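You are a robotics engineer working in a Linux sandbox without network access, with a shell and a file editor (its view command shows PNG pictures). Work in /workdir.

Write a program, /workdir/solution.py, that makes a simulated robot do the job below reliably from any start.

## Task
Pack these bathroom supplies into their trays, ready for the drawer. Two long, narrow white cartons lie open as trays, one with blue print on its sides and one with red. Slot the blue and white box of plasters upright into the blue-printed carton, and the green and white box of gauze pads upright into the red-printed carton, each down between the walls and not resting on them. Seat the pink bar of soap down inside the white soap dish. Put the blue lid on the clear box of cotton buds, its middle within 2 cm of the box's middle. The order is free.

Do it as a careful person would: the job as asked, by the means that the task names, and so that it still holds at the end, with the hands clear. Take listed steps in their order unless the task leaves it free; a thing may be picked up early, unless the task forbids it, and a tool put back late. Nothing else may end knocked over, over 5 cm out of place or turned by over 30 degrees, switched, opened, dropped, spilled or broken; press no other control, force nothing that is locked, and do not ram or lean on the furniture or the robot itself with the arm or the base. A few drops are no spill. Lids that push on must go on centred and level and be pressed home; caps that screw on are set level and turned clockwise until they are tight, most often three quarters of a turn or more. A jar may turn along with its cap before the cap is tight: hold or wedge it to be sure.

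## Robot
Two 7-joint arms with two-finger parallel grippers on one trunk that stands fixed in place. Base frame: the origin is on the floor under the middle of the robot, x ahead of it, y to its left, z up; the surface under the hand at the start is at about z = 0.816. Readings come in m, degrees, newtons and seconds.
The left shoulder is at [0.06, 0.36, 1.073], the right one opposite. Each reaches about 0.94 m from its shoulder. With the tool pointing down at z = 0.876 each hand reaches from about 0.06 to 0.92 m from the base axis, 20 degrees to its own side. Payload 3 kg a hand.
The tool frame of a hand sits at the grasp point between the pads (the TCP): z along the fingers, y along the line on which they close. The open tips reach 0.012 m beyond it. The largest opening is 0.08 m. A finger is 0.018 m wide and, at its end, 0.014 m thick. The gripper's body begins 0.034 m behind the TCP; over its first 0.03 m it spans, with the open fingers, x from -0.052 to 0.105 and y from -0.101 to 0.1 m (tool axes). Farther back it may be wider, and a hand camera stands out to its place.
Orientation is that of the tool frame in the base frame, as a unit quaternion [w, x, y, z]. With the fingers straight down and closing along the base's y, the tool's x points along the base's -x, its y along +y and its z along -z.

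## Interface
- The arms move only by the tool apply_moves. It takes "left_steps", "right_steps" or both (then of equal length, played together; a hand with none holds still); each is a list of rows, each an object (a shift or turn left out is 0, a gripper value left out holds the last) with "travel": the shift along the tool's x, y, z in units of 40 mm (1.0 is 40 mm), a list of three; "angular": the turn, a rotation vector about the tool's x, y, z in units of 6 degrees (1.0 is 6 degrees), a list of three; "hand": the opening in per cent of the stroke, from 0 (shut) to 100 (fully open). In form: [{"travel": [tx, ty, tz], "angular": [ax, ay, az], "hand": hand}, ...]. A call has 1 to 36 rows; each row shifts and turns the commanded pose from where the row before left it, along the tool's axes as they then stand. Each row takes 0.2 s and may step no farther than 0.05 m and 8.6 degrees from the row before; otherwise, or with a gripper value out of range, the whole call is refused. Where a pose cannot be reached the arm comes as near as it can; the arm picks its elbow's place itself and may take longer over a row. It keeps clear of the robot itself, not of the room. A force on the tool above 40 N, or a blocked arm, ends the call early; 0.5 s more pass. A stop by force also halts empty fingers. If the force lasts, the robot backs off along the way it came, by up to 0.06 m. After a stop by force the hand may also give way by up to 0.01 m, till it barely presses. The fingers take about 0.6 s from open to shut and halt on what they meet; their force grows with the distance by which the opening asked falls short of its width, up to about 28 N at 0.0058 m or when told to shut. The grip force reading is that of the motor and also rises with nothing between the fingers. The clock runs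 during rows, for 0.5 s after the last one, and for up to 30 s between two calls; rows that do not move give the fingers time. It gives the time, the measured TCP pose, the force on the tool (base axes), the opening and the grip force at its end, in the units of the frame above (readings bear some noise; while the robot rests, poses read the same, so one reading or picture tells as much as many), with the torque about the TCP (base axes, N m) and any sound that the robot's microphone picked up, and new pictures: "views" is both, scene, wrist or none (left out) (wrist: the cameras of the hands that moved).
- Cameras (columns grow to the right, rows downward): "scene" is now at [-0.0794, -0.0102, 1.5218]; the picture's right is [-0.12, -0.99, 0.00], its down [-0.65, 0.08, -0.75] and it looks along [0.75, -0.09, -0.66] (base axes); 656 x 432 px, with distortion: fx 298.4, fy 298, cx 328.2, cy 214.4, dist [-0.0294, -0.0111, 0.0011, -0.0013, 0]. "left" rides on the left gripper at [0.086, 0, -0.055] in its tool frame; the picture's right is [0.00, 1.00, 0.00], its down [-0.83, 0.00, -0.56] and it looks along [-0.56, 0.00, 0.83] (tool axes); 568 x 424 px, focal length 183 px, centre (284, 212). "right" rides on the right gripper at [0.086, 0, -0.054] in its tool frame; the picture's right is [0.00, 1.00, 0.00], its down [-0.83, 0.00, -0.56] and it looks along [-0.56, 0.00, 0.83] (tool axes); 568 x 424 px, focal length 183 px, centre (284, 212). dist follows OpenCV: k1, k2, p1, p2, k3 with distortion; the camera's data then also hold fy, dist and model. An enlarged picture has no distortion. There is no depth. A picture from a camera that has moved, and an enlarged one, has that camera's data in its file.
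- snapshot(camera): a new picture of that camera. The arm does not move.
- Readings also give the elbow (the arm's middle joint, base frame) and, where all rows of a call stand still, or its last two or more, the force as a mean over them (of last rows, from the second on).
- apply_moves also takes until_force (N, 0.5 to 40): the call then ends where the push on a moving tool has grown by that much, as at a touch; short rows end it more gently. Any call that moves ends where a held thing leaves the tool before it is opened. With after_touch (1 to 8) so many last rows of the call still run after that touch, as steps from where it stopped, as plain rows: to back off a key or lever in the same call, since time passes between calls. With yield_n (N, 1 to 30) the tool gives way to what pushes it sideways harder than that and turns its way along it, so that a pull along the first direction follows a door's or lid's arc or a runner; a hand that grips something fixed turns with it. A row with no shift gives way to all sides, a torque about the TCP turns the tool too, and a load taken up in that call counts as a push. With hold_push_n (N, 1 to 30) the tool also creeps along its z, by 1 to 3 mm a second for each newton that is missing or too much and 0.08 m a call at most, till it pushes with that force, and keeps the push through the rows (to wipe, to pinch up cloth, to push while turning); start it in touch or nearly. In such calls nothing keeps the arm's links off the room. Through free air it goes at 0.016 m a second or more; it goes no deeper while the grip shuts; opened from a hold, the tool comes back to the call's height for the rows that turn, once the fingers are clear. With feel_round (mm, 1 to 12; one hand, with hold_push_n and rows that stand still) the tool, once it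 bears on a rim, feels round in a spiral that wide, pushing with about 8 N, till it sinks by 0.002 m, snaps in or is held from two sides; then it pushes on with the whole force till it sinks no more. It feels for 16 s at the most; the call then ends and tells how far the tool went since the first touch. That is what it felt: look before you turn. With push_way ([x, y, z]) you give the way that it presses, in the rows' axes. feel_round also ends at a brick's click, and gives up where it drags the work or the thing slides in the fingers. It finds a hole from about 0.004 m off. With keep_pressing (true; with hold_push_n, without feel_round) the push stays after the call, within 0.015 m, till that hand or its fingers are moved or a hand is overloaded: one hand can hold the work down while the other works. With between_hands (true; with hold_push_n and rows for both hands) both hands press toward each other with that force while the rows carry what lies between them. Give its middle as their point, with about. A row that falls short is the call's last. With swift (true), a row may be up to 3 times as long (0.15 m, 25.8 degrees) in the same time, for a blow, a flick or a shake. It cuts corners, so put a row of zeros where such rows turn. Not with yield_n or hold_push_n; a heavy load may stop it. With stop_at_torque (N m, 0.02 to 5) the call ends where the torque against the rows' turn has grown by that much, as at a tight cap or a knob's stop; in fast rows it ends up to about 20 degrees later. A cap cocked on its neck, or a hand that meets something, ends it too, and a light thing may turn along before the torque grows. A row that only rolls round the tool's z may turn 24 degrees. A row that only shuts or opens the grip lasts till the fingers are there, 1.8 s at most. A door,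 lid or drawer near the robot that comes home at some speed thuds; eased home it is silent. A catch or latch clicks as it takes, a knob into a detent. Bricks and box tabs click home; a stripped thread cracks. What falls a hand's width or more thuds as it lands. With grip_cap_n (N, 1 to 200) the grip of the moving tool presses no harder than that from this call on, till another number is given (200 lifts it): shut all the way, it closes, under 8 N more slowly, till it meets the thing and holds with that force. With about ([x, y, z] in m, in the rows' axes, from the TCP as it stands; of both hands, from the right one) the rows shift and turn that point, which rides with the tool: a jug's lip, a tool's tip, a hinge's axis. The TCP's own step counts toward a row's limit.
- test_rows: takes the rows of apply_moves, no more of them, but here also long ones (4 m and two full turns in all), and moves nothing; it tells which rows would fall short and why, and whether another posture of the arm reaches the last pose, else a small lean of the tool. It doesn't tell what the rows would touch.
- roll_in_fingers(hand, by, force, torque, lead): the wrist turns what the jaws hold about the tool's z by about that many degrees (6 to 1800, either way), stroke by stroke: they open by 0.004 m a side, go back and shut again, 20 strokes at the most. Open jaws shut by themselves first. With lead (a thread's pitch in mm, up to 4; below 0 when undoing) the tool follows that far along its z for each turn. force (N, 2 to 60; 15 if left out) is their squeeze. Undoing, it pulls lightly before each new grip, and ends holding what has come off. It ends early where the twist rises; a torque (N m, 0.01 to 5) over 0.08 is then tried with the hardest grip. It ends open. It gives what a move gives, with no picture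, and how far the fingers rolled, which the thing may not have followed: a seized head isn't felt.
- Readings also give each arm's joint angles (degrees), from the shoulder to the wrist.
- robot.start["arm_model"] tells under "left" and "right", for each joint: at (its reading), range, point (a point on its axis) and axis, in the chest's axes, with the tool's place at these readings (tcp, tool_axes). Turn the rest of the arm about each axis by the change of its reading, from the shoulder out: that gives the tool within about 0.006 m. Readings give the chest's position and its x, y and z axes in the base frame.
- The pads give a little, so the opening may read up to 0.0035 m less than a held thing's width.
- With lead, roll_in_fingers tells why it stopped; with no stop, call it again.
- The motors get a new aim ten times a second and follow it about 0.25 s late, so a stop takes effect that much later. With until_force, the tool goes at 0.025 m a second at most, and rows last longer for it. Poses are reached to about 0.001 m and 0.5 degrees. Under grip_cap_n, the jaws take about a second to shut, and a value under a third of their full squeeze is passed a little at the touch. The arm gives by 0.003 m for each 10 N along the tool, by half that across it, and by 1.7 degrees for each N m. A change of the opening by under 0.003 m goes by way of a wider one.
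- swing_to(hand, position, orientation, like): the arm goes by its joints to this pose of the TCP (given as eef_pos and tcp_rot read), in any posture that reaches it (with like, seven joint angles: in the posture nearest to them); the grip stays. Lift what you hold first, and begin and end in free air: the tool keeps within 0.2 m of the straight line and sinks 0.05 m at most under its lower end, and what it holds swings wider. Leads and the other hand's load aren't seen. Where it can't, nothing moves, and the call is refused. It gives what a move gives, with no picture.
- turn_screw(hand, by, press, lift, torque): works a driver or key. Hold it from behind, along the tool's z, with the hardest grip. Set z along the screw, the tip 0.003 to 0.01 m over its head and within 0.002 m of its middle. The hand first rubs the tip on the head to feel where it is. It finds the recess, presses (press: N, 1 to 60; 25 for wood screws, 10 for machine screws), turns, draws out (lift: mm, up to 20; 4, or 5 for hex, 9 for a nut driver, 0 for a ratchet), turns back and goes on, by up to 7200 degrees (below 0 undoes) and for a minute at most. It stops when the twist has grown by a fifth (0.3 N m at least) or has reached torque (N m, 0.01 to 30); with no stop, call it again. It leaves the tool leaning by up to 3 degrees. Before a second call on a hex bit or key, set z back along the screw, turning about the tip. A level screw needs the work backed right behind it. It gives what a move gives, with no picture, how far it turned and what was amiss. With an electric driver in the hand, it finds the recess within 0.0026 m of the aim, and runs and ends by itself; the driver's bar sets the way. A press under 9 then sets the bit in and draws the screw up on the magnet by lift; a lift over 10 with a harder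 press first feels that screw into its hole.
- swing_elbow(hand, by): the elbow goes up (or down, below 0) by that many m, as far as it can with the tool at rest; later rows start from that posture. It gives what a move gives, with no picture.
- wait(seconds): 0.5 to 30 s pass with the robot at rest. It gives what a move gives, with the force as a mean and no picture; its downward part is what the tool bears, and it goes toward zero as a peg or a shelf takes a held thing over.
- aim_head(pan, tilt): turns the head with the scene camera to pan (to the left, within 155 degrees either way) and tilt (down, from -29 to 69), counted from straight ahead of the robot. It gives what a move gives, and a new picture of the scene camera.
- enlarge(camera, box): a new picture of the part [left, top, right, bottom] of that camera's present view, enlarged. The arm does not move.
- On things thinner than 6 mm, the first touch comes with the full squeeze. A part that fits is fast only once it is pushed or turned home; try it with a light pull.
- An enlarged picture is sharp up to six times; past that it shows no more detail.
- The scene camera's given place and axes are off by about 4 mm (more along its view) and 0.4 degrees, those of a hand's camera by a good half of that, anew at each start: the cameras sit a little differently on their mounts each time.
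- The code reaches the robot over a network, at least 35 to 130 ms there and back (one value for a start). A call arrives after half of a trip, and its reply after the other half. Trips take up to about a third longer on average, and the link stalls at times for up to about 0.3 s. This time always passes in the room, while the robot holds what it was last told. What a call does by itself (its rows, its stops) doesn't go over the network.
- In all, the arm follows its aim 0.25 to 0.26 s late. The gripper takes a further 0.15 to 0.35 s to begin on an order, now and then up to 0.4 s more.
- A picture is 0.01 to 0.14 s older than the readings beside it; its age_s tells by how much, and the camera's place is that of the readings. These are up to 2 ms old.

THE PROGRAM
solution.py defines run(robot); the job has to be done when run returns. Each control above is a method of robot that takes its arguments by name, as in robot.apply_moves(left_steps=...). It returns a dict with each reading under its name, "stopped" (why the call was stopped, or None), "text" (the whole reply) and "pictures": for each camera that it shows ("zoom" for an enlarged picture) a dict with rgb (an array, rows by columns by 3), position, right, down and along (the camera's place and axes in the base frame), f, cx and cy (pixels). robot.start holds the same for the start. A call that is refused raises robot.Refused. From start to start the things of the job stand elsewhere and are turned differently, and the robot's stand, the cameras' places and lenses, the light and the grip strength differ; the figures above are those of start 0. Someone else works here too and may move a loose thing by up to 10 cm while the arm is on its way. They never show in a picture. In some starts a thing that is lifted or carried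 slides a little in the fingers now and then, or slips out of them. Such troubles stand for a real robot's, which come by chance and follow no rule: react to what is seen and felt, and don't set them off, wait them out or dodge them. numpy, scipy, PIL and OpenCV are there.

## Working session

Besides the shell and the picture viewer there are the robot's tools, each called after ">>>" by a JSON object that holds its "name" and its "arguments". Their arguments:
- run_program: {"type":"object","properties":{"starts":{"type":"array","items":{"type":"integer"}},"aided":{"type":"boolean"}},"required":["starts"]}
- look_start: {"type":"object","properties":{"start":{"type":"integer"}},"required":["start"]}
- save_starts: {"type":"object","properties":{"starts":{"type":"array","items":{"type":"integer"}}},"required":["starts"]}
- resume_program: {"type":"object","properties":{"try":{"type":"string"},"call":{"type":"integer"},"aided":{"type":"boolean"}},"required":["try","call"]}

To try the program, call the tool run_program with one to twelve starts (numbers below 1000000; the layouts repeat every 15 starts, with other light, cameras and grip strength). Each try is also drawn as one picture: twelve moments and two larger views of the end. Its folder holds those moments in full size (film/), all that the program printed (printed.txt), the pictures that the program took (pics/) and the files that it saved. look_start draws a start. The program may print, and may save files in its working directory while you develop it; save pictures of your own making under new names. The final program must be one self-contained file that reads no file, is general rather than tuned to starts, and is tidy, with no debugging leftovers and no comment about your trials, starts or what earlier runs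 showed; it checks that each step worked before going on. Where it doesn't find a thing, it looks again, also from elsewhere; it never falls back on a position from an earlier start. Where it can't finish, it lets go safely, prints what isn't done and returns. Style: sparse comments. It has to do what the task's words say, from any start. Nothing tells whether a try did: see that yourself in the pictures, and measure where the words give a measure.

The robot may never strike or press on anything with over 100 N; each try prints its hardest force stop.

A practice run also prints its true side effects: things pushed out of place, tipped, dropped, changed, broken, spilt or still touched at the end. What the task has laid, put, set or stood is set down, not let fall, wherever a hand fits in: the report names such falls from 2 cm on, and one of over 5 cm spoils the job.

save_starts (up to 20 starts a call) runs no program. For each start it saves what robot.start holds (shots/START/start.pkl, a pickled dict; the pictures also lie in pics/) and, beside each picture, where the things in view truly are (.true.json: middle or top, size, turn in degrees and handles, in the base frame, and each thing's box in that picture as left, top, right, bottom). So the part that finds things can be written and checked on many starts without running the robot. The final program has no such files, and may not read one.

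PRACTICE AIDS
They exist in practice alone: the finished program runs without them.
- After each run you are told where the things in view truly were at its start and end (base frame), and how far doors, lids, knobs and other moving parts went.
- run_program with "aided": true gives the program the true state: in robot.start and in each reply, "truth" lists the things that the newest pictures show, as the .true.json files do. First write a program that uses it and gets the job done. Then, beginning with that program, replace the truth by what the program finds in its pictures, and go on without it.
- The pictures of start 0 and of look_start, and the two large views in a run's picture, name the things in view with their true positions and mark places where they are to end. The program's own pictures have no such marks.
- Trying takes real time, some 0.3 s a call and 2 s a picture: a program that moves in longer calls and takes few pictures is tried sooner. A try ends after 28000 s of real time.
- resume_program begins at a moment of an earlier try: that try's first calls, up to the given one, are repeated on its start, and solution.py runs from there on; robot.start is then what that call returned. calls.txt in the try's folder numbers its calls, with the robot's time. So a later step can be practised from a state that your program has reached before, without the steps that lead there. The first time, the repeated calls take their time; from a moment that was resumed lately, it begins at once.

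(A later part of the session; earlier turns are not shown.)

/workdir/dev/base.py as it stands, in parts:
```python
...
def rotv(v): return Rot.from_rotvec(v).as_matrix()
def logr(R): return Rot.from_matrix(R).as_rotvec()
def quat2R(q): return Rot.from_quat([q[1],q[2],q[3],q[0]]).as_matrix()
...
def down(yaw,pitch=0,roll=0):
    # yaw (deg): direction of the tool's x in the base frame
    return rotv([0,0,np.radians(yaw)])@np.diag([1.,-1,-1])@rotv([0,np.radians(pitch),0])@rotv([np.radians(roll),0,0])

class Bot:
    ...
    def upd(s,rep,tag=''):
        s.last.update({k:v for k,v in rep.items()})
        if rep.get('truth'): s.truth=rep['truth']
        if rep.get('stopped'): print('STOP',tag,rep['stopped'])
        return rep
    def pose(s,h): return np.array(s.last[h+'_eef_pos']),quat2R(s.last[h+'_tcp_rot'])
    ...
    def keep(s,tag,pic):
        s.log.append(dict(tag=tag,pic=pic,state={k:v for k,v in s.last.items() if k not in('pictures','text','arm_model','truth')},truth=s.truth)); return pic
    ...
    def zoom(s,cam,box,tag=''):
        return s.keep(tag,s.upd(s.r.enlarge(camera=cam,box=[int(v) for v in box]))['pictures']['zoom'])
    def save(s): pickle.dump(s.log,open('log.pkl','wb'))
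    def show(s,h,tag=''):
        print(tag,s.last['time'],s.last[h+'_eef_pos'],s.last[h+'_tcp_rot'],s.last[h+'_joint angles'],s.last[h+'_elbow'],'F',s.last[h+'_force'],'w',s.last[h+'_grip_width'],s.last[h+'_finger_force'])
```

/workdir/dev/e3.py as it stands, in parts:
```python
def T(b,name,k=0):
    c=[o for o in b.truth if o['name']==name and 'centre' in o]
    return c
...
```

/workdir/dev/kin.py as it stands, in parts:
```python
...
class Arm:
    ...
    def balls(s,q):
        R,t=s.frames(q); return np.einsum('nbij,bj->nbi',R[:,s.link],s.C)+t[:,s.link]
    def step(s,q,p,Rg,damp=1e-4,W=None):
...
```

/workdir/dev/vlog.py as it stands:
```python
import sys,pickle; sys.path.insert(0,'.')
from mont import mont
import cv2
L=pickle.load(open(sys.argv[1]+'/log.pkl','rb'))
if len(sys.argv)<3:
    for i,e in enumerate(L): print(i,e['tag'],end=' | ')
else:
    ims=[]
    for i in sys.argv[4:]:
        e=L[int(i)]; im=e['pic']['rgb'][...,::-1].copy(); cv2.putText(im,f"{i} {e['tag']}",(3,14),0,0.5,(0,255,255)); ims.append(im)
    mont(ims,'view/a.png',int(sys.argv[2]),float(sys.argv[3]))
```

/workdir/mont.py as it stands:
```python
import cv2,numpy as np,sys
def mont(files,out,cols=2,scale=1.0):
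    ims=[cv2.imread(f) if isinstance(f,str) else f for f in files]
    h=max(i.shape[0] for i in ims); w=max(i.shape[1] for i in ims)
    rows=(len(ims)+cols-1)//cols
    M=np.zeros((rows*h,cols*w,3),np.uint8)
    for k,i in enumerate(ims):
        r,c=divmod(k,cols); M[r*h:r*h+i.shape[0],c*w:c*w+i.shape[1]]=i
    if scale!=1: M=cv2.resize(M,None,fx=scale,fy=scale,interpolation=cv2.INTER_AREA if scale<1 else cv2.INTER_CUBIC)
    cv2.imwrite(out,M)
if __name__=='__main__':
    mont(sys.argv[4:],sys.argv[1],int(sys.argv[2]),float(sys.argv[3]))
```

View /workdir/view/a.png

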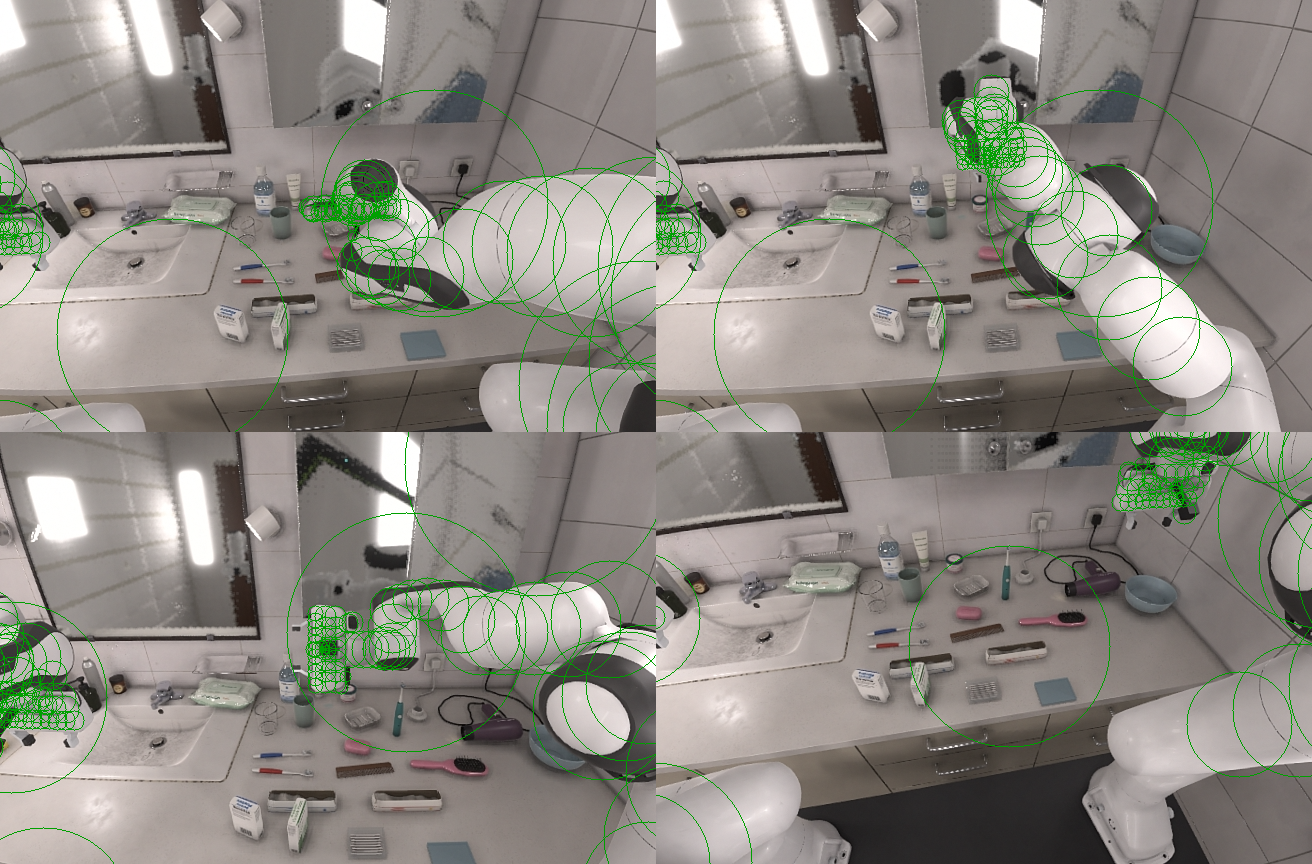

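```bash
cd /workdir; cat > dev/vis.py <<'E'
import numpy as np, cv2
def project(pic,P):
    d=np.asarray(P,float)-pic['position']; z=np.maximum(d@pic['along'],1e-3); x=d@pic['right']/z; y=d@pic['down']/z
    if 'dist' in pic:
        k1,k2,p1,p2,k3=pic['dist']; r=np.minimum(x*x+y*y,2.5); k=1+r*(k1+r*(k2+r*k3))
        x,y=x*k+2*p1*x*y+p2*(r+2*x*x),y*k+p1*(r+2*y*y)+2*p2*x*y
    return pic['cx']+pic['f']*x-0.5,pic['cy']+pic.get('fy',pic['f'])*y-0.5
def plan_view(pic,c,yaw,z,half,res):
    a=np.radians(yaw); ex=np.array([np.cos(a),np.sin(a),0]); ey=np.array([-np.sin(a),np.cos(a),0])
    X,Y=np.meshgrid(np.arange(-half[0],half[0]+res/2,res),np.arange(-half[1],half[1]+res/2,res))
    u,v=project(pic,np.array([c[0],c[1],z])+X[...,None]*ex+Y[...,None]*ey)
    return cv2.remap(pic['rgb'],u.astype('f4'),v.astype('f4'),cv2.INTER_CUBIC)
def gridded(pic,c,yaw,z,half=(0.08,0.06),res=0.00025,gain=1.3):
    im=np.clip(plan_view(pic,c,yaw,z,half,res)[...,::-1]*gain,0,255).astype('u1').copy()
    for i,x in enumerate(np.arange(-half[0],half[0]+1e-6,0.01)):
        for y in np.arange(-half[1],half[1]+1e-6,0.01):
            cv2.circle(im,(int(round((x+half[0])/res)),int(round((y+half[1])/res))),1,(0,0,255) if abs(x)<1e-6 or abs(y)<1e-6 else (0,160,0),-1)
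    return im
def ray(pic,u,v):
    if 'dist' in pic:
        K=np.array([[pic['f'],0,pic['cx']],[0,pic['fy'],pic['cy']],[0,0,1]]); x,y=cv2.undistortPoints(np.array([[[u,v]]],float),K,pic['dist'])[0,0]
    else: x,y=(u-pic['cx'])/pic['f'],(v-pic['cy'])/pic['f']
    return pic['along']+x*pic['right']+y*pic['down']
E
cat > dev/v3.py <<'E'
import sys; sys.path.insert(0,'dev'); sys.path.insert(0,'.')
from base import *; from vis import *; from mont import mont
L=pickle.load(open('runs/003_start0/log.pkl','rb'))
g={e['tag']:e['pic'] for e in L[::-1]}
L6=pickle.load(open('runs/006_start0/log.pkl','rb'))
ims=[gridded(g['dish'],(0.824,-0.117),-63,0.840),gridded(g['dish'],(0.676,-0.086),-107,0.833),gridded(g['cotton'],(0.36,-0.08),-90,0.842),gridded(L6[11]['pic'],(0.396,0.207),69,0.921,gain=1)]
mont(ims,'view/a.png',2)
pic=L[5]['pic']
r=ray(pic,345,213); print('wall',pic['position']+r*(0.816-pic['position'][2])/r[2])
for u,v in((274,127),(474,123)):
    r=ray(pic,u,v)
    for x in (0.85,0.9,0.95,1.0): print((pic['position']+r*(x-pic['position'][0])/r[0]).round(3),end=' ')
    print()
# cabinet corner from two stands
for s,uv,off in((5,(348,86),(0,-0.05)),(3,(346,113),(0.05,-0.05)),(7,(239,69),(0.05,0)),(0,(258,90),(0,0)),(4,(313,88),(0,0))):
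    pic=pickle.load(open(f'shots/{s}/start.pkl','rb'))['pictures']['scene']; r=ray(pic,*uv)
    print(s,[(pic['position']+r*(x+off[0]-pic['position'][0])/r[0]-[off[0],off[1],0]).round(3).tolist() for x in (0.85,0.9,0.95,1.0)])
E
python3 dev/v3.py
```

```text
wall [ 0.94064591 -0.16684231  0.816     ]
[0.85  0.081 1.221] [0.9   0.086 1.204] [0.95  0.091 1.188] [1.    0.095 1.171] 
[ 0.85  -0.573  1.218] [ 0.9   -0.603  1.201] [ 0.95  -0.634  1.184] [ 1.    -0.664  1.168] 
5 [[0.85, -0.134, 1.169], [0.9, -0.143, 1.15], [0.95, -0.153, 1.131], [1.0, -0.162, 1.112]]
3 [[0.85, 0.09, 1.198], [0.9, 0.092, 1.181], [0.95, 0.093, 1.164], [1.0, 0.095, 1.147]]
7 [[0.85, 0.229, 1.216], [0.9, 0.241, 1.2], [0.95, 0.253, 1.184], [1.0, 0.265, 1.168]]
0 [[0.85, 0.088, 1.22], [0.9, 0.093, 1.204], [0.95, 0.098, 1.188], [1.0, 0.104, 1.172]]
4 [[0.85, 0.098, 1.132], [0.9, 0.103, 1.112], [0.95, 0.108, 1.091], [1.0, 0.113, 1.07]]
```

View /workdir/view/a.png

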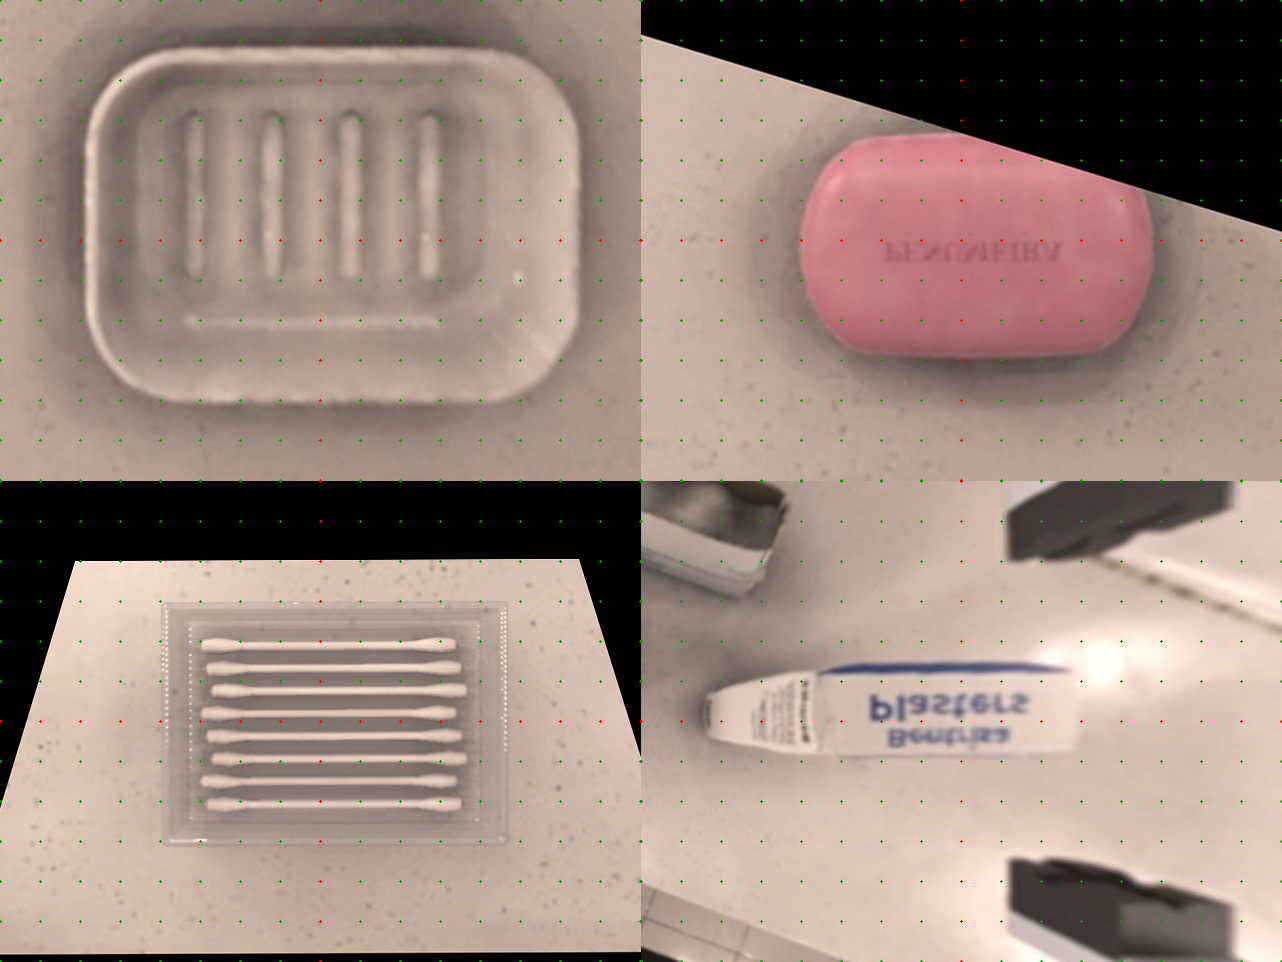

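```bash
cd /workdir; cat > dev/lay.py <<'E'
import json,pickle,numpy as np
OFF={0:(0,0),1:(.05,-.1),2:(0,-.1),3:(.05,-.05),4:(0,0),5:(0,-.05),6:(0,.05),7:(.05,0),8:(0,0),9:(0,.05),10:(-.05,-.05),11:(0,-.05),12:(-.05,-.1),13:(0,-.1),14:(.05,-.1)}
CYL=[(0.75,-0.23,0.014,0.96),(0.75,-0.23,0.008,1.031),(0.82,0.1,0.039,0.916),(0.78,0.23,0.04,0.908),(0.97,-0.07,0.03,0.872),(0.99,0.05,0.025,0.988),(0.97,0.17,0.04,1.032),(0.87,-0.31,0.035,0.85),(0.788,-0.549,0.1,0.88),(0.59,-0.43,0.04,0.858),(0.6,-0.3,0.02,0.835)]
def things(i):
    out={}
    for c in('scene','left','right'):
        for o in json.load(open(f'shots/{i}/pics/000_{c}.true.json'))['things']:
            if o['name']=='toothpaste box':
                if 'centre' in o: out['cb' if o['centre'][1]-OFF[i%15][1]>-0.06 else 'cr']=o
            elif o['name']=='soap dish': out.setdefault('soap dish',o)
            else: out[o['name']]=o
    return out
def sdf(B,off):
    B=B-[off[0],off[1],0]; d=np.minimum(1.03-B[...,0],np.hypot(np.maximum(0.88-B[...,0],0),np.maximum(1.19-B[...,2],0)))
    for x,y,r,z in CYL:
        d=np.minimum(d,np.hypot(np.maximum(np.hypot(B[...,0]-x,B[...,1]-y)-r,0),np.maximum(B[...,2]-z,0)))
    return d
E
cat > dev/f1.py <<'E'
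import sys; sys.path.insert(0,'dev')
from base import *; from kin import *; from lay import *
rng=np.random.default_rng(0)
def downs(yaw,pitch,roll):
    return Rot.from_euler('z',yaw[:,None],degrees=True).as_matrix()@np.diag([1.,-1,-1])@Rot.from_euler('YX',np.stack([pitch,roll],1),degrees=True).as_matrix()
for i in range(15):
    st=pickle.load(open(f'shots/{i}/start.pkl','rb')); T=things(i)
    for name in('bar of soap','soap dish'):
      line=f'{i} {name[-4:]}'
      for h in('right','left'):
        A=Arm(h,st); o=T[name]; c=np.array(o.get('centre',o.get('top')))
        N=4000; sg=rng.integers(0,2,N); pitch=rng.uniform(-45,45,N); roll=rng.choice([0,0,-10,10,-20,20],N)*1.
        R=downs(o['yaw']+180.*sg,pitch,roll); a=np.radians(o['yaw'])
        p=np.array([c[0],c[1],0.836 if name=='bar of soap' else 0.85])+rng.uniform(-.012,.012,N)[:,None]*[np.cos(a),np.sin(a),0]
        p[:,2]+=0.04*np.abs(np.sin(np.radians(roll)))*(name!='bar of soap')
        q=np.radians([20,30,0,70,0,80,0])+rng.normal(size=(N,7))*np.radians([25,15,40,10,30,15,80]); q=np.clip(q,A.lo,A.hi)
        for k in range(30): q,e=A.step(q,p,R)
        ok=(e<0.001)&(np.minimum(q-A.lo,A.hi-q).min(1)>np.radians(5))&(q[:,3]>np.radians(40))
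        B=A.balls(q); cl=(sdf(B,OFF[i])-A.r).min(1); cl=np.minimum(cl,(B[...,2]-A.r-0.816).min(1)+0.02); cl[~ok]=-1
        line+=' |'+h[0]
        for rl in (0,10,20):
            m=np.where(np.abs(roll)==rl,np.minimum(cl,0.04)-np.abs(pitch)*1e-5,-2); k=m.argmax()
            line+=' %3d(p%3d)'%(cl[k]*1000,pitch[k]) if cl[k]>-1 else '    --    '
      print(line)
E
time python3 dev/f1.py
```

```text
0 soap |r  67(p  0)  56(p  0)  39(p  0) |l  72(p  0)  56(p  0)  39(p  0)
0 dish |r  40(p-15)  41(p  3)  42(p -9) |l  23(p 44)  63(p 33)  50(p-28)
1 soap |r  46(p  0)  41(p  0)  39(p  0) |l  34(p 43)  39(p 38)  36(p 35)
1 dish |r  47(p-11)  40(p 13)  28(p-42) |l    --        --        --    
2 soap |r  43(p  0)  47(p  0)  39(p  0) |l    --      48(p-17)  39(p -2)
2 dish |r  40(p-12)  48(p  9)  47(p-23) |l    --        --        --    
3 soap |r  71(p  0)  43(p  0)  39(p  0) |l  71(p -4)  56(p  0)  39(p  0)
3 dish |r    --      42(p-22)  43(p -6) |l    --        --        --    
4 soap |r  20(p 41)  32(p 43)  36(p 36) |l  21(p 44)  33(p 43)  36(p 37)
4 dish |r  40(p 11)  40(p-23)  36(p 38) |l  35(p 41)  40(p-33)  39(p 44)
5 soap |r  42(p  0)  41(p  0)  39(p  0) |l  53(p-15)  51(p -6)  39(p  0)
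5 dish |r  46(p  0)  54(p  0)  40(p  0) |l    --        --        --    
6 soap |r  71(p  0)  56(p  0)  39(p  0) |l  71(p  0)  56(p  0)  39(p  0)
6 dish |r    --     -25(p-42)  40(p-15) |l    --        --        --    
7 soap |r  46(p  0)  46(p -1)  39(p  0) |l  57(p-13)  56(p -5)  39(p  0)
7 dish |r -23(p-44)  -2(p-16)  31(p 14) |l    --        --        --    
8 soap |r  41(p -5)  41(p  0)  39(p  0) |l  40(p -6)  41(p -2)  39(p  0)
8 dish |r    --      31(p-26)  45(p-11) |l    --      -2(p 35)  14(p 18)
9 soap |r  71(p  0)  56(p  0)  39(p  0) |l  66(p  0)  56(p  0)  39(p  0)
9 dish |r  21(p-13)  32(p 27)  36(p 26) |l    --        --       2(p-43)
10 soap |r  43(p  0)  56(p  0)  39(p  0) |l  50(p  0)  48(p  0)  39(p  0)
10 dish |r  30(p 42)  38(p 38)  14(p-42) |l    --        --        --    
11 soap |r  56(p  0)  40(p  0)  39(p  0) |l  63(p -5)  56(p -2)  39(p  0)
11 dish |r  42(p 10)  41(p  0)  46(p  0) |l    --        --        --    
12 soap |r  -3(p -9)  14(p  4)  25(p  0) |l    --        --        --    
12 dish |r  30(p  7)  35(p -9)  32(p 14) |l    --        --        --    
13 soap |r  40(p -3)  43(p -5)  39(p  2) |l  39(p 38)  42(p 25)  38(p-20)
13 dish |r  44(p  0)  57(p  9)  41(p-27) |l    --        --        --    
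14 soap |r  48(p  0)  40(p  0)  39(p  0) |l  50(p 29)  46(p 27)  37(p 28)
14 dish |r  40(p-20)  48(p 19)  30(p-40) |l    --        --        --    
real	0m35.143s
user	0m35.167s
sys	0m0.127s
```

```bash
cd /workdir; cat > dev/e4.py <<'E'
def wR(w): return rotv(np.radians([w[4],w[5],0]))@down(w[3])
def Rw(p,R,ref):
    z=R[:,2]; ax=np.cross([0,0,-1.],z); s=np.linalg.norm(ax); lean=ax/max(s,1e-9)*np.arctan2(s,-z[2])
    x=rotv(-lean)@R[:,0]; yaw=np.degrees(np.arctan2(x[1],x[0]))
    return np.array([*p,ref+(yaw-ref+180)%360-180,*np.degrees(lean[:2])])
def both(b,goals,cur,**kw):
    n=1; st={}
    for h,g in goals.items():
        st[h]=Rw(*b.pose(h),cur[h]); d=np.array(g)-st[h]
        n=max(n,int(np.ceil(max(np.linalg.norm(d[:3])/0.04,np.linalg.norm(d[3:])/7.5)))); cur[h]=g[3]
    rows={}
    for h,g in goals.items():
        W=[st[h]+(np.array(g)-st[h])*t for t in np.linspace(0,1,n+1)]
        rows[h+'_steps']=[dict(travel=(wR(a).T@(c-a)[:3]/0.04).tolist(),angular=(np.degrees(logr(wR(a).T@wR(c)))/6).tolist()) for a,c in zip(W,W[1:])]
    for i in range(0,n,36): rep=b.upd(b.r.apply_moves(**{k:v[i:i+36] for k,v in rows.items()},**kw))
    for h,g in goals.items():
        e=np.linalg.norm(b.pose(h)[0]-g[:3])
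        if e>0.004: b.show(h,'SHORT %.3f'%e)
    return rep
def run(robot):
    b=Bot(robot); cur={'left':180,'right':180}
    def mir(w): return [w[0],-w[1],w[2],360-w[3],-w[4],w[5]]
    park=[0.42,-0.52,1.2,180,0,0]
    both(b,{'right':park,'left':mir(park)},cur)
    pic=b.upd(robot.aim_head(pan=-12,tilt=47))['pictures']['scene']; b.keep('survey',pic)
    for P in ((0.42,0.13),(0.42,-0.17),(0.42,-0.47),(0.77,0.02),(0.77,-0.3)):
        u,v=project(pic,[*P,0.85]); b.zoom('scene',[u-90,v-60,u+90,v+60],'tile')
    G=np.array([0.45,-0.42,0.816])
    for yaw,lx,ly,dist in ((180,0,0,0.34),(180,0,-22,0.25),(260,0,0,0.22),(270,22,0,0.3),(340,0,0,0.26)):
        R=wR([0,0,0,yaw,lx,ly]); p=G-R[:,2]*dist-R@[0.086,0,-0.055]
        w=[*p,yaw,lx,ly]
        both(b,{'right':w,'left':mir(w)},cur)
        for h in('left','right'): b.zoom(h,[194,20,374,155],'cal '+h)
    both(b,{'right':park,'left':mir(park)},cur)
    for y0 in (-0.28,0.0):
        for dx,dy in ((0,-0.05),(0.045,0),(0,0),(-0.045,0),(0,0.05)):
            r=both(b,{'right':[0.64+dx,y0+dy,1.13,180,0,0]},cur,views='wrist'); b.keep('scan',r['pictures']['right'])
    for y,z in((-0.1,1.15),(-0.1,1.25),(-0.25,1.25)):
        r=both(b,{'right':[0.62,y,z,180,0,-55]},cur,views='wrist'); b.keep('cab',r['pictures']['right'])
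    b.save()
E
cat dev/base.py dev/vis.py dev/e4.py > solution.py
```

```text
(no output)
```

>>> {"name": "run_program", "arguments": {"starts": [0,10,7], "aided": true}}

```text
start 0: the program ran to its end; ended at 38 s after 36 calls; force stops 0; side effects: none; picture: runs/007_start0/film.png
truly, at the start (base frame, m): box of plasters middle [0.396, 0.207, 0.868], turned 69.0 degrees; toothpaste box top [0.47, 0.08, 0.819], turned -90.0 degrees; box of gauze pads middle [0.378, 0.081, 0.868], turned -14.0 degrees; toothpaste box top [0.47, -0.2, 0.819], turned -90.0 degrees; bar of soap middle [0.676, -0.086, 0.831], turned -107.0 degrees; soap dish top [0.824, -0.117, 0.826], turned -63.0 degrees; cotton bud box lid middle [0.325, -0.273, 0.822], turned -90.0 degrees; cotton bud box middle [0.36, -0.08, 0.829], turned -90.0 degrees; toothbrush button middle [0.735, -0.23, 0.906], slid to -0.0 (shut 0.0, open 0.002); electric toothbrush middle [0.75, -0.23, 0.923], turned -90.0 degrees; toothbrush middle [0.58, 0.15, 0.824], turned -95.0 degrees; hairbrush middle [0.596, -0.36, 0.836], turned -96.0 degrees; toothbrush middle [0.65, 0.16, 0.824], turned -86.0 degrees; toothpaste box middle [0.47, 0.08, 0.835], turned -90.0 degrees; toothpaste box middle [0.47, -0.2, 0.835], turned -90.0 degrees; tumbler middle [0.78, 0.23, 0.862], turned -90.0 degrees
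truly, at the end (base frame, m): box of plasters middle [0.396, 0.207, 0.868], turned 69.0 degrees; toothpaste box top [0.47, 0.08, 0.819], turned -90.0 degrees; box of gauze pads middle [0.378, 0.081, 0.868], turned -14.0 degrees; toothpaste box top [0.47, -0.2, 0.819], turned -90.0 degrees; bar of soap middle [0.676, -0.086, 0.831], turned -107.0 degrees; soap dish top [0.824, -0.117, 0.826], turned -63.0 degrees; cotton bud box lid middle [0.325, -0.273, 0.822], turned -90.0 degrees; cotton bud box middle [0.36, -0.08, 0.829], turned -90.0 degrees; toothbrush button middle [0.735, -0.23, 0.906], slid to -0.0 (shut 0.0, open 0.002); electric toothbrush middle [0.75, -0.23, 0.923], turned -90.0 degrees; right wall cabinet mirror door middle [0.897, -0.425, 1.499], turned to 0.0 degrees (shut 0.0, open 105.0); left wall cabinet mirror door middle [0.897, -0.076, 1.499], turned to 0.0 degrees (shut 0.0, open 105.0); hairbrush middle [0.596, -0.36, 0.836], turned -96.0 degrees
truly, parts that move: toothbrush button slides from 0 (shut) to 2 (open) mm: -0 at the start, -0 to -0 on the way, -0 at the end; hair dryer switch slides from 0 (shut) to 16 (open) mm: 0 at the start, 0 to 0 on the way, 0 at the end; left wall cabinet mirror door turns from 0 (shut) to 105 (open) degrees: 0 at the start, 0 to 0 on the way, 0 at the end; right wall cabinet mirror door turns from 0 (shut) to 105 (open) degrees: 0 at the start, 0 to 0 on the way, 0 at the end

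start 10: the program ran to its end; ended at 41 s after 36 calls; force stops 0; side effects: none; picture: runs/007_start10/film.png
truly, at the start (base frame, m): box of plasters middle [0.324, 0.204, 0.868], turned 94.0 degrees; toothpaste box top [0.42, 0.03, 0.819], turned -90.0 degrees; box of gauze pads middle [0.309, 0.064, 0.868], turned 119.0 degrees; toothpaste box top [0.42, -0.25, 0.819], turned -90.0 degrees; bar of soap middle [0.646, -0.146, 0.831], turned -7.0 degrees; soap dish top [0.775, -0.265, 0.826], turned 87.0 degrees; cotton bud box lid middle [0.318, -0.535, 0.822], turned -90.0 degrees; cotton bud box middle [0.31, -0.13, 0.829], turned -90.0 degrees; lid middle [0.92, 0.12, 1.017], turned -100.0 degrees; tumbler middle [0.73, 0.18, 0.862], turned -90.0 degrees; toothbrush button middle [0.685, -0.28, 0.906], slid to -0.0 (shut 0.0, open 0.002); toothbrush pot middle [0.77, 0.05, 0.866], turned -90.0 degrees; toothbrush middle [0.6, 0.11, 0.824], turned -86.0 degrees; hairbrush middle [0.546, -0.41, 0.836], turned -96.0 degrees; electric toothbrush middle [0.7, -0.28, 0.923], turned -90.0 degrees; toothbrush middle [0.53, 0.1, 0.824], turned -95.0 degrees
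truly, at the end (base frame, m): box of plasters middle [0.324, 0.204, 0.868], turned 94.0 degrees; toothpaste box top [0.42, 0.03, 0.819], turned -90.0 degrees; box of gauze pads middle [0.309, 0.064, 0.868], turned 119.0 degrees; toothpaste box top [0.42, -0.25, 0.819], turned -90.0 degrees; bar of soap middle [0.646, -0.146, 0.831], turned -7.0 degrees; soap dish top [0.775, -0.265, 0.826], turned 87.0 degrees; cotton bud box lid middle [0.318, -0.535, 0.822], turned -90.0 degrees; cotton bud box middle [0.31, -0.13, 0.829], turned -90.0 degrees; toothbrush button middle [0.685, -0.28, 0.906], slid to -0.0 (shut 0.0, open 0.002); left wall cabinet mirror door middle [0.847, -0.126, 1.499], turned to 0.0 degrees (shut 0.0, open 105.0); electric toothbrush middle [0.7, -0.28, 0.923], turned -90.0 degrees; right wall cabinet mirror door middle [0.847, -0.474, 1.499], turned to 0.0 degrees (shut 0.0, open 105.0)
truly, parts that move: toothbrush button slides from 0 (shut) to 2 (open) mm: -0 at the start, -0 to -0 on the way, -0 at the end; hair dryer switch slides from 0 (shut) to 16 (open) mm: 0 at the start, 0 to 0 on the way, 0 at the end; left wall cabinet mirror door turns from 0 (shut) to 105 (open) degrees: 0 at the start, 0 to 0 on the way, 0 at the end; right wall cabinet mirror door turns from 0 (shut) to 105 (open) degrees: 0 at the start, 0 to 0 on the way, 0 at the end

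start 7: the program ran to its end; ended at 40 s after 36 calls; force stops 0; side effects: none; picture: runs/007_start7/film.png
truly, at the start (base frame, m): box of plasters middle [0.434, 0.234, 0.868], turned 137.0 degrees; toothpaste box top [0.516, 0.091, 0.819], turned -56.0 degrees; box of gauze pads middle [0.389, 0.083, 0.868], turned 9.0 degrees; toothpaste box top [0.52, -0.2, 0.819], turned -90.0 degrees; bar of soap middle [0.725, -0.159, 0.831], turned -77.0 degrees; soap dish top [0.892, -0.126, 0.826], turned 66.0 degrees; cotton bud box lid middle [0.499, -0.397, 0.822], turned -90.0 degrees; cotton bud box middle [0.41, -0.08, 0.829], turned -90.0 degrees; toothpaste box middle [0.516, 0.091, 0.835], turned -56.0 degrees; toothpaste box middle [0.52, -0.2, 0.835], turned -90.0 degrees; toothbrush middle [0.63, 0.15, 0.824], turned -95.0 degrees; hairbrush middle [0.646, -0.36, 0.836], turned -96.0 degrees; toothbrush middle [0.7, 0.16, 0.824], turned -86.0 degrees; electric toothbrush middle [0.8, -0.23, 0.923], turned -90.0 degrees; cotton bud middle [0.433, -0.08, 0.822], turned -90.0 degrees; comb middle [0.64, -0.1, 0.818], turned -83.0 degrees
truly, at the end (base frame, m): box of plasters middle [0.434, 0.234, 0.868], turned 137.0 degrees; toothpaste box top [0.516, 0.091, 0.819], turned -56.0 degrees; box of gauze pads middle [0.389, 0.083, 0.868], turned 9.0 degrees; toothpaste box top [0.52, -0.2, 0.819], turned -90.0 degrees; bar of soap middle [0.725, -0.159, 0.831], turned -77.0 degrees; soap dish top [0.892, -0.126, 0.826], turned 66.0 degrees; cotton bud box lid middle [0.499, -0.397, 0.822], turned -90.0 degrees; cotton bud box middle [0.41, -0.08, 0.829], turned -90.0 degrees; toothbrush button middle [0.785, -0.23, 0.906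], slid to -0.0 (shut 0.0, open 0.002); electric toothbrush middle [0.8, -0.23, 0.923], turned -90.0 degrees; toothpaste box middle [0.52, -0.2, 0.835], turned -90.0 degrees; hairbrush middle [0.646, -0.36, 0.836], turned -96.0 degrees; left wall cabinet mirror door middle [0.947, -0.076, 1.499], turned to 0.0 degrees (shut 0.0, open 105.0); right wall cabinet mirror door middle [0.947, -0.424, 1.499], turned to 0.0 degrees (shut 0.0, open 105.0)
truly, parts that move: toothbrush button slides from 0 (shut) to 2 (open) mm: -0 at the start, -0 to -0 on the way, -0 at the end; hair dryer switch slides from 0 (shut) to 16 (open) mm: 0 at the start, 0 to 0 on the way, 0 at the end; top supply drawer slides from 0 (shut) to 400 (open) mm: 0 at the start, 0 to 0 on the way, 0 at the end; left wall cabinet mirror door turns from 0 (shut) to 105 (open) degrees: 0 at the start, 0 to 0 on the way, 0 at the end; right wall cabinet mirror door turns from 0 (shut) to 105 (open) degrees: 0 at the start, 0 to 0 on the way, 0 at the end
```

```bash
cd /workdir; cat runs/007*/printed.txt; python3 dev/vlog.py runs/007_start10 3 0.75 0 1 5 6 7 9 11 18 23
```

```text
(no output)
```

View /workdir/view/a.png

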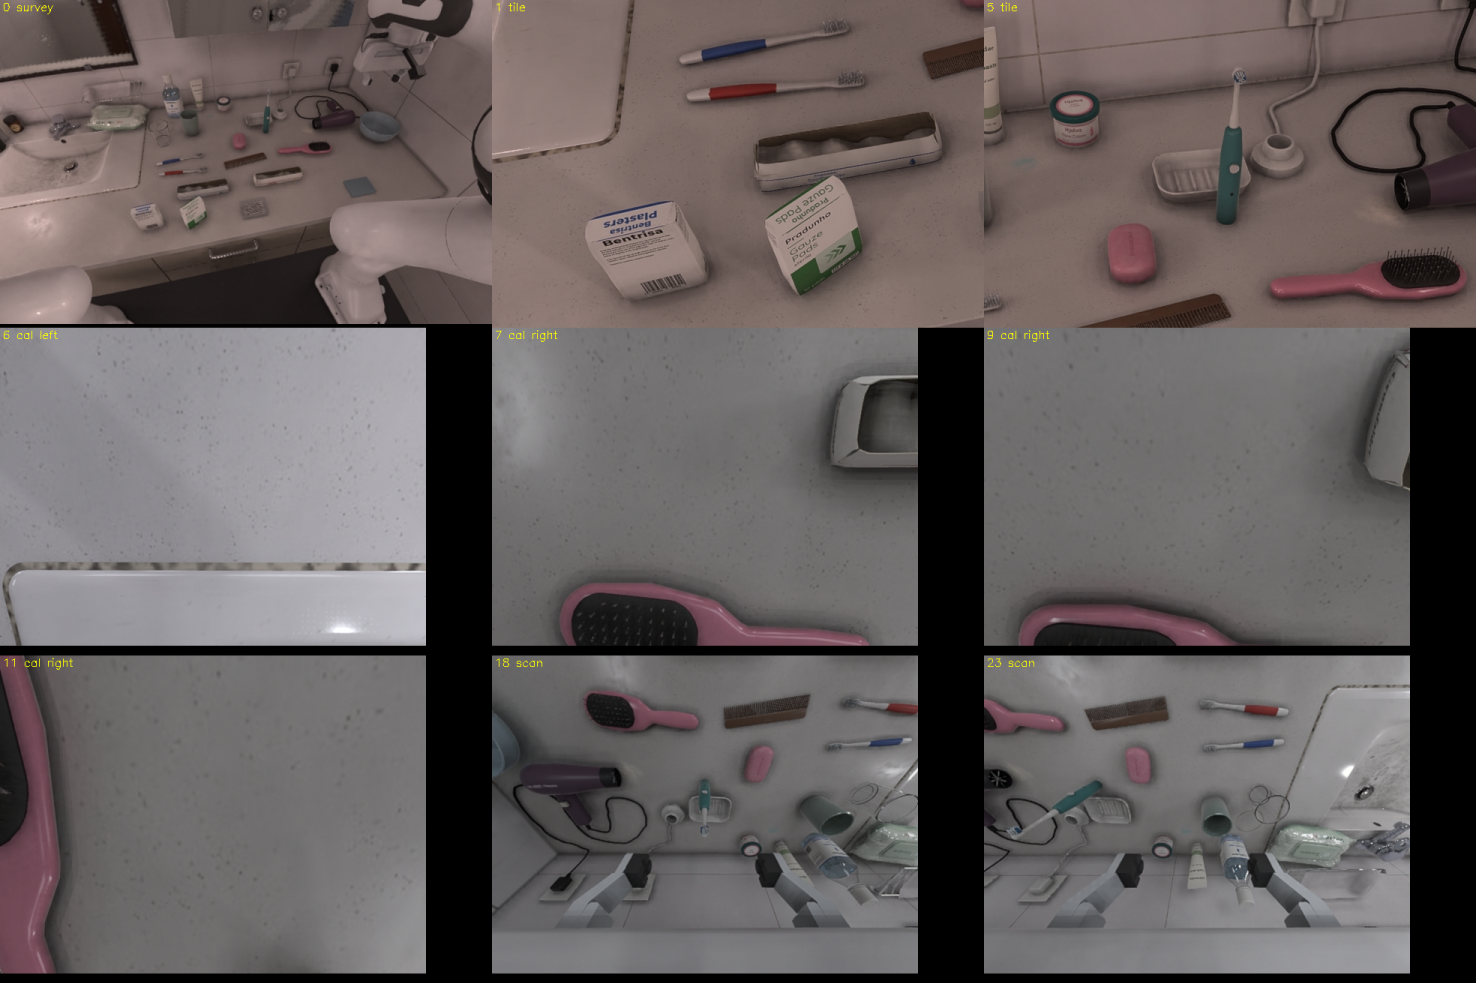

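```bash
cd /workdir; cat > dev/cal.py <<'E'
import numpy as np, cv2, itertools
from scipy.optimize import least_squares
from scipy.spatial.transform import Rotation as Rot
def rotv(v): return Rot.from_rotvec(v).as_matrix()
class View:
    def __init__(s,pic,fix=np.zeros(6)):
        s.pic=pic
        axes=np.stack([pic['right'],pic['down'],pic['along']],1)
        s.R=axes@rotv(fix[3:]); s.pos=pic['position']+axes@fix[:3]
        s.f=pic['f']; s.c=np.array([pic['cx'],pic['cy']])-0.5
    def project(s,P):
        d=(P-s.pos)@s.R
        return d[...,:2]/np.maximum(d[...,2:],1e-3)*s.f+s.c
    def hit(s,uv,z):
        r=np.concatenate([(uv-s.c)/s.f,np.ones(uv.shape[:-1]+(1,))],-1)@s.R.T
        return s.pos+r*(z-s.pos[2])/r[...,2:]
    def sample(s,img,P,fill=np.nan):
        uv=s.project(P).astype('f4')
        return cv2.remap(img,uv,None,cv2.INTER_LINEAR,borderValue=fill)
def grid(lo,hi,z,res):
    X,Y=np.meshgrid(np.arange(lo[0],hi[0],res),np.arange(lo[1],hi[1],res),indexing='ij')
    return np.stack([X,Y,np.full_like(X,z)],-1)
def blur(a,s): return cv2.GaussianBlur(a,(0,0),s)
def calibrate(pics,spot,table,verbose=False):
    fix=np.zeros(6); res=0.0005; half=24
    for reach in (26,5):
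        G=grid(spot-0.13,spot+0.13,table,res); views=[View(p,fix) for p in pics]; flat=[]
        for v in views:
            g=v.sample(np.log(v.pic['rgb'].astype('f4').mean(2)+4),G)
            flat.append(np.clip(blur(g,1.2)-blur(g,4),-0.03,0.03))
        pairs=[]
        for i,j in itertools.combinations(range(len(pics)),2):
            at=[];to=[]
            for r,c in itertools.product(range(half+reach,len(G)-half-reach,30),repeat=2):
                a=flat[i][r-half:r+half+1,c-half:c+half+1]; m=half+reach; b=flat[j][r-m:r+m+1,c-m:c+m+1]
                if np.isnan(a).any() or np.isnan(b).any() or (np.abs(a)>0.029).mean()>0.03: continue
                S=cv2.matchTemplate(b,a,cv2.TM_CCOEFF_NORMED); y,x=np.unravel_index(S.argmax(),S.shape)
                if S[y,x]<0.5 or min(x,y)==0 or max(x,y)==2*reach: continue
                sub=[(l-h)/(2*(l+h-2*S[y,x])) for l,h in((S[y-1,x],S[y+1,x]),(S[y,x-1],S[y,x+1]))]
                at.append(G[r,c]); to.append(G[r,c]+np.array([y-reach+sub[0],x-reach+sub[1],0])*res)
            if at: pairs.append((i,j,views[i].project(np.array(at)),views[j].project(np.array(to))))
        def gaps(x):
            vs=[View(p,x[:6]) for p in pics]
            return np.concatenate([(vs[i].hit(a,x[6])-vs[j].hit(b,x[6]))[:,:2] for i,j,a,b in pairs])
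        x=np.r_[fix,table]
        for scale in (0.002,0.0003):
            x=least_squares(lambda x:np.r_[gaps(x).ravel(),x[:6]*0.02],x,loss='cauchy',f_scale=scale,x_scale=0.001).x
        fix,table=x[:6],x[6]; e=np.linalg.norm(gaps(x),axis=1)
        if verbose: print(len(e),[len(p[2]) for p in pairs],'inl',(e<0.0006).sum(),'med %.2f'%(np.median(e)*1e3),(fix[:3]*1e3).round(2),np.degrees(fix[3:]).round(2),round(table,4))
    return fix,table
if __name__=='__main__':
    import pickle,time
    for s in (0,10,7):
        L=pickle.load(open(f'runs/007_start{s}/log.pkl','rb'))
        for h,y in(('left',0.42),('right',-0.42)):
            t=time.time(); calibrate([e['pic'] for e in L if e['tag']=='cal '+h],np.array([0.45,y]),0.816,True)
    print(time.time()-t)
E
python3 dev/cal.py
```

```text
343 [51, 17, 70, 29, 15, 59, 24, 40, 15, 23] inl 343 med 0.08 [-0.86  0.22  2.67] [ 0.12  0.12 -0.22] 0.8161
432 [70, 29, 72, 44, 25, 57, 32, 39, 23, 41] inl 432 med 0.08 [-0.85  0.23  2.67] [ 0.12  0.09 -0.19] 0.8161
331 [51, 17, 70, 28, 13, 51, 24, 40, 14, 23] inl 331 med 0.08 [ 1.27 -0.37 -0.92] [-0.18  0.46 -0.21] 0.8151
458 [74, 29, 79, 47, 25, 59, 36, 42, 24, 43] inl 458 med 0.09 [ 1.27 -0.32 -0.95] [-0.17  0.45 -0.19] 0.8151
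260 [32, 14, 45, 30, 12, 35, 25, 30, 15, 22] inl 212 med 0.13 [-1.27 -0.19 -4.25] [-0.08  0.2  -0.08] 0.8158
345 [40, 23, 53, 50, 20, 34, 36, 28, 21, 40] inl 287 med 0.13 [-1.3  -0.4  -3.93] [-0.08  0.23 -0.13] 0.8158
279 [40, 17, 46, 29, 14, 37, 23, 35, 15, 23] inl 278 med 0.17 [ 1.03  1.94 -0.62] [ 0.41  0.38 -0.31] 0.8169
370 [54, 26, 49, 46, 22, 41, 34, 33, 23, 42] inl 368 med 0.18 [ 1.01  2.1  -0.74] [ 0.42  0.36 -0.27] 0.8169
329 [50, 16, 68, 29, 14, 52, 25, 38, 14, 23] inl 329 med 0.17 [ 1.59 -3.58 -0.83] [ 0.05 -0.06 -0.43] 0.8156
435 [71, 31, 68, 51, 25, 53, 39, 36, 21, 40] inl 435 med 0.16 [ 1.61 -3.46 -1.09] [ 0.04 -0.05 -0.45] 0.8155
197 [28, 14, 37, 24, 9, 22, 19, 25, 8, 11] inl 191 med 0.13 [-0.27 -1.64 -4.64] [-0.18 -0.79  0.61] 0.8157
268 [41, 21, 44, 37, 13, 27, 21, 23, 15, 26] inl 262 med 0.12 [-0.29 -1.81 -4.42] [-0.19 -0.58  0.29] 0.8157
0.33388781547546387
```

```bash
cd /workdir; cat > dev/st.py <<'E'
import sys; sys.path.insert(0,'dev'); sys.path.insert(0,'.')
from cal import *
from base import quat2R
from scipy import ndimage as ndi
from scipy.spatial import cKDTree
def corners(lo,hi): return np.array(list(itertools.product(*zip(lo,hi))))
def hand_shapes(width):
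    out=[corners((-0.02,-0.2,-0.05),(0.02,0.2,-0.033))]
    for s in(-1,1):
        w=width/2
        tip=corners((-0.011,w-0.002,-0.009),(0.011,w+0.016,0.014)); root=corners((-0.013,w+0.004,-0.04),(0.013,w+0.03,-0.024))
        out+=[tip*[1,s,1],np.r_[tip[::2],root]*[1,s,1]]
    return out
def shade(v,shapes):
    m=np.ones(v.pic['rgb'].shape[:2],'u1')
    for P in shapes: cv2.fillConvexPoly(m,cv2.convexHull(np.clip(v.project(P),-2e4,2e4).astype('i4')),0)
    return m
def stereo(ref,others,seen):
    def look(v):
        a=np.sqrt(v.pic['rgb'].astype('f4')); a/=np.median(a[:250]); a=blur(a,0.7); g=a.mean(2)
        f=np.dstack([cv2.Sobel(g,-1,1,0)/4,cv2.Sobel(g,-1,0,1)/4,(a[...,0]-a[...,1])/2,(g-blur(g,6))/2]); return f
    f0=look(ref); fs=[look(v) for v in others]; h,w=seen.shape
    for f in fs: f[seen==0]=9
    K=np.array([[ref.f,0,ref.c[0]],[0,ref.f,ref.c[1]],[0,0,1]])
    inv=np.arange(1.1,9.5,0.07); cost=np.empty((len(inv),h,w),'f4')
    for k,d in enumerate(inv):
        c=[]
        for v,f in zip(others,fs):
            H=K@v.R.T@(ref.R+np.outer(ref.pos-v.pos,[0,0,d]))@np.linalg.inv(K)
            a=cv2.warpPerspective(f,H,(w,h),flags=cv2.INTER_LINEAR|cv2.WARP_INVERSE_MAP,borderValue=(9,9,9,9))
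            c.append(cv2.blur(np.minimum(cv2.transform(cv2.absdiff(a,f0),np.ones((1,4))),0.15),(5,5)))
        cost[k]=np.minimum(c[0],c[1])+np.minimum(c[2],c[3])+0.25*sum(c)
    k=cost.argmin(0); best=cost.min(0)
    rival=np.where(np.abs(np.arange(len(inv))[:,None,None]-k)>5,cost,9).min(0)
    edge=np.hypot(f0[...,0],f0[...,1])
    ok=(cv2.erode(seen,np.ones((7,7)))>0)&(edge>0.012)&(best<0.7*rival)&(rival-best>0.012)&(k>0)&(k<len(inv)-1)
    y,x=np.nonzero(ok); k=k[y,x]; a,b,c=cost[k-1,y,x],cost[k,y,x],cost[k+1,y,x]
    depth=1/(inv[k]+0.07*(a-c)/(2*(a+c-2*b)+1e-9))
    return ref.pos+np.c_[(np.c_[x,y]-ref.c)/ref.f,np.ones(len(x))]*depth[:,None]@ref.R.T
def hm(P,lo=(0.45,-0.65),hi=(1.15,0.45),res=0.002):
    H=np.zeros((int((hi[0]-lo[0])/res),int((hi[1]-lo[1])/res)),'f4')
    i=((hi[0]-P[:,0])/res).astype(int); j=((hi[1]-P[:,1])/res).astype(int); ok=(i>=0)&(j>=0)&(i<H.shape[0])&(j<H.shape[1])
    np.maximum.at(H,(i[ok],j[ok]),P[ok,2]); H=cv2.dilate(H,np.ones((2,2)))
    im=cv2.applyColorMap(np.clip((H-0.81)/0.26*255,0,255).astype('u1'),cv2.COLORMAP_TURBO); im[H==0]=255; return im
if __name__=='__main__':
    import pickle,time
    from mont import mont
    from lay import *
    ims=[]
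    for s in (0,10,7):
        L=pickle.load(open(f'runs/007_start{s}/log.pkl','rb'))
        fix,table=calibrate([e['pic'] for e in L if e['tag']=='cal right'],np.array([0.45,-0.42]),0.816)
        E=[e for e in L if e['tag']=='scan']; cl=[]
        for o in(0,5):
            V=[View(e['pic'],fix) for e in E[o:o+5]]; st=E[o+2]['state']; p=np.array(st['right_eef_pos']); R=quat2R(st['right_tcp_rot'])
            seen=shade(V[2],[p+S@R.T for S in hand_shapes(0.08)]); seen[358:]=0
            t=time.time(); P=stereo(V[2],[V[0],V[4],V[1],V[3]],seen); print(len(P),time.time()-t); cl.append(P)
        P=np.concatenate(cl); ims.append(hm(P))
        n=cKDTree(P).query_ball_point(P,0.007,return_length=True); P=P[n>=8]; im=hm(P)
        for x,y,r,z in CYL: cv2.circle(im,(int((0.45-y-OFF[s][1])/0.002),int((1.15-x-OFF[s][0])/0.002)),int(r/0.002),(0,0,0),1)
        ims.append(im)
    mont(ims,'view/a.png',2,1.2)
E
python3 dev/st.py
```

```text
55927 1.8968522548675537
60324 1.4989676475524902
49124 1.7594876289367676
53438 1.4651236534118652
35532 1.770580768585205
57809 1.9043958187103271
```

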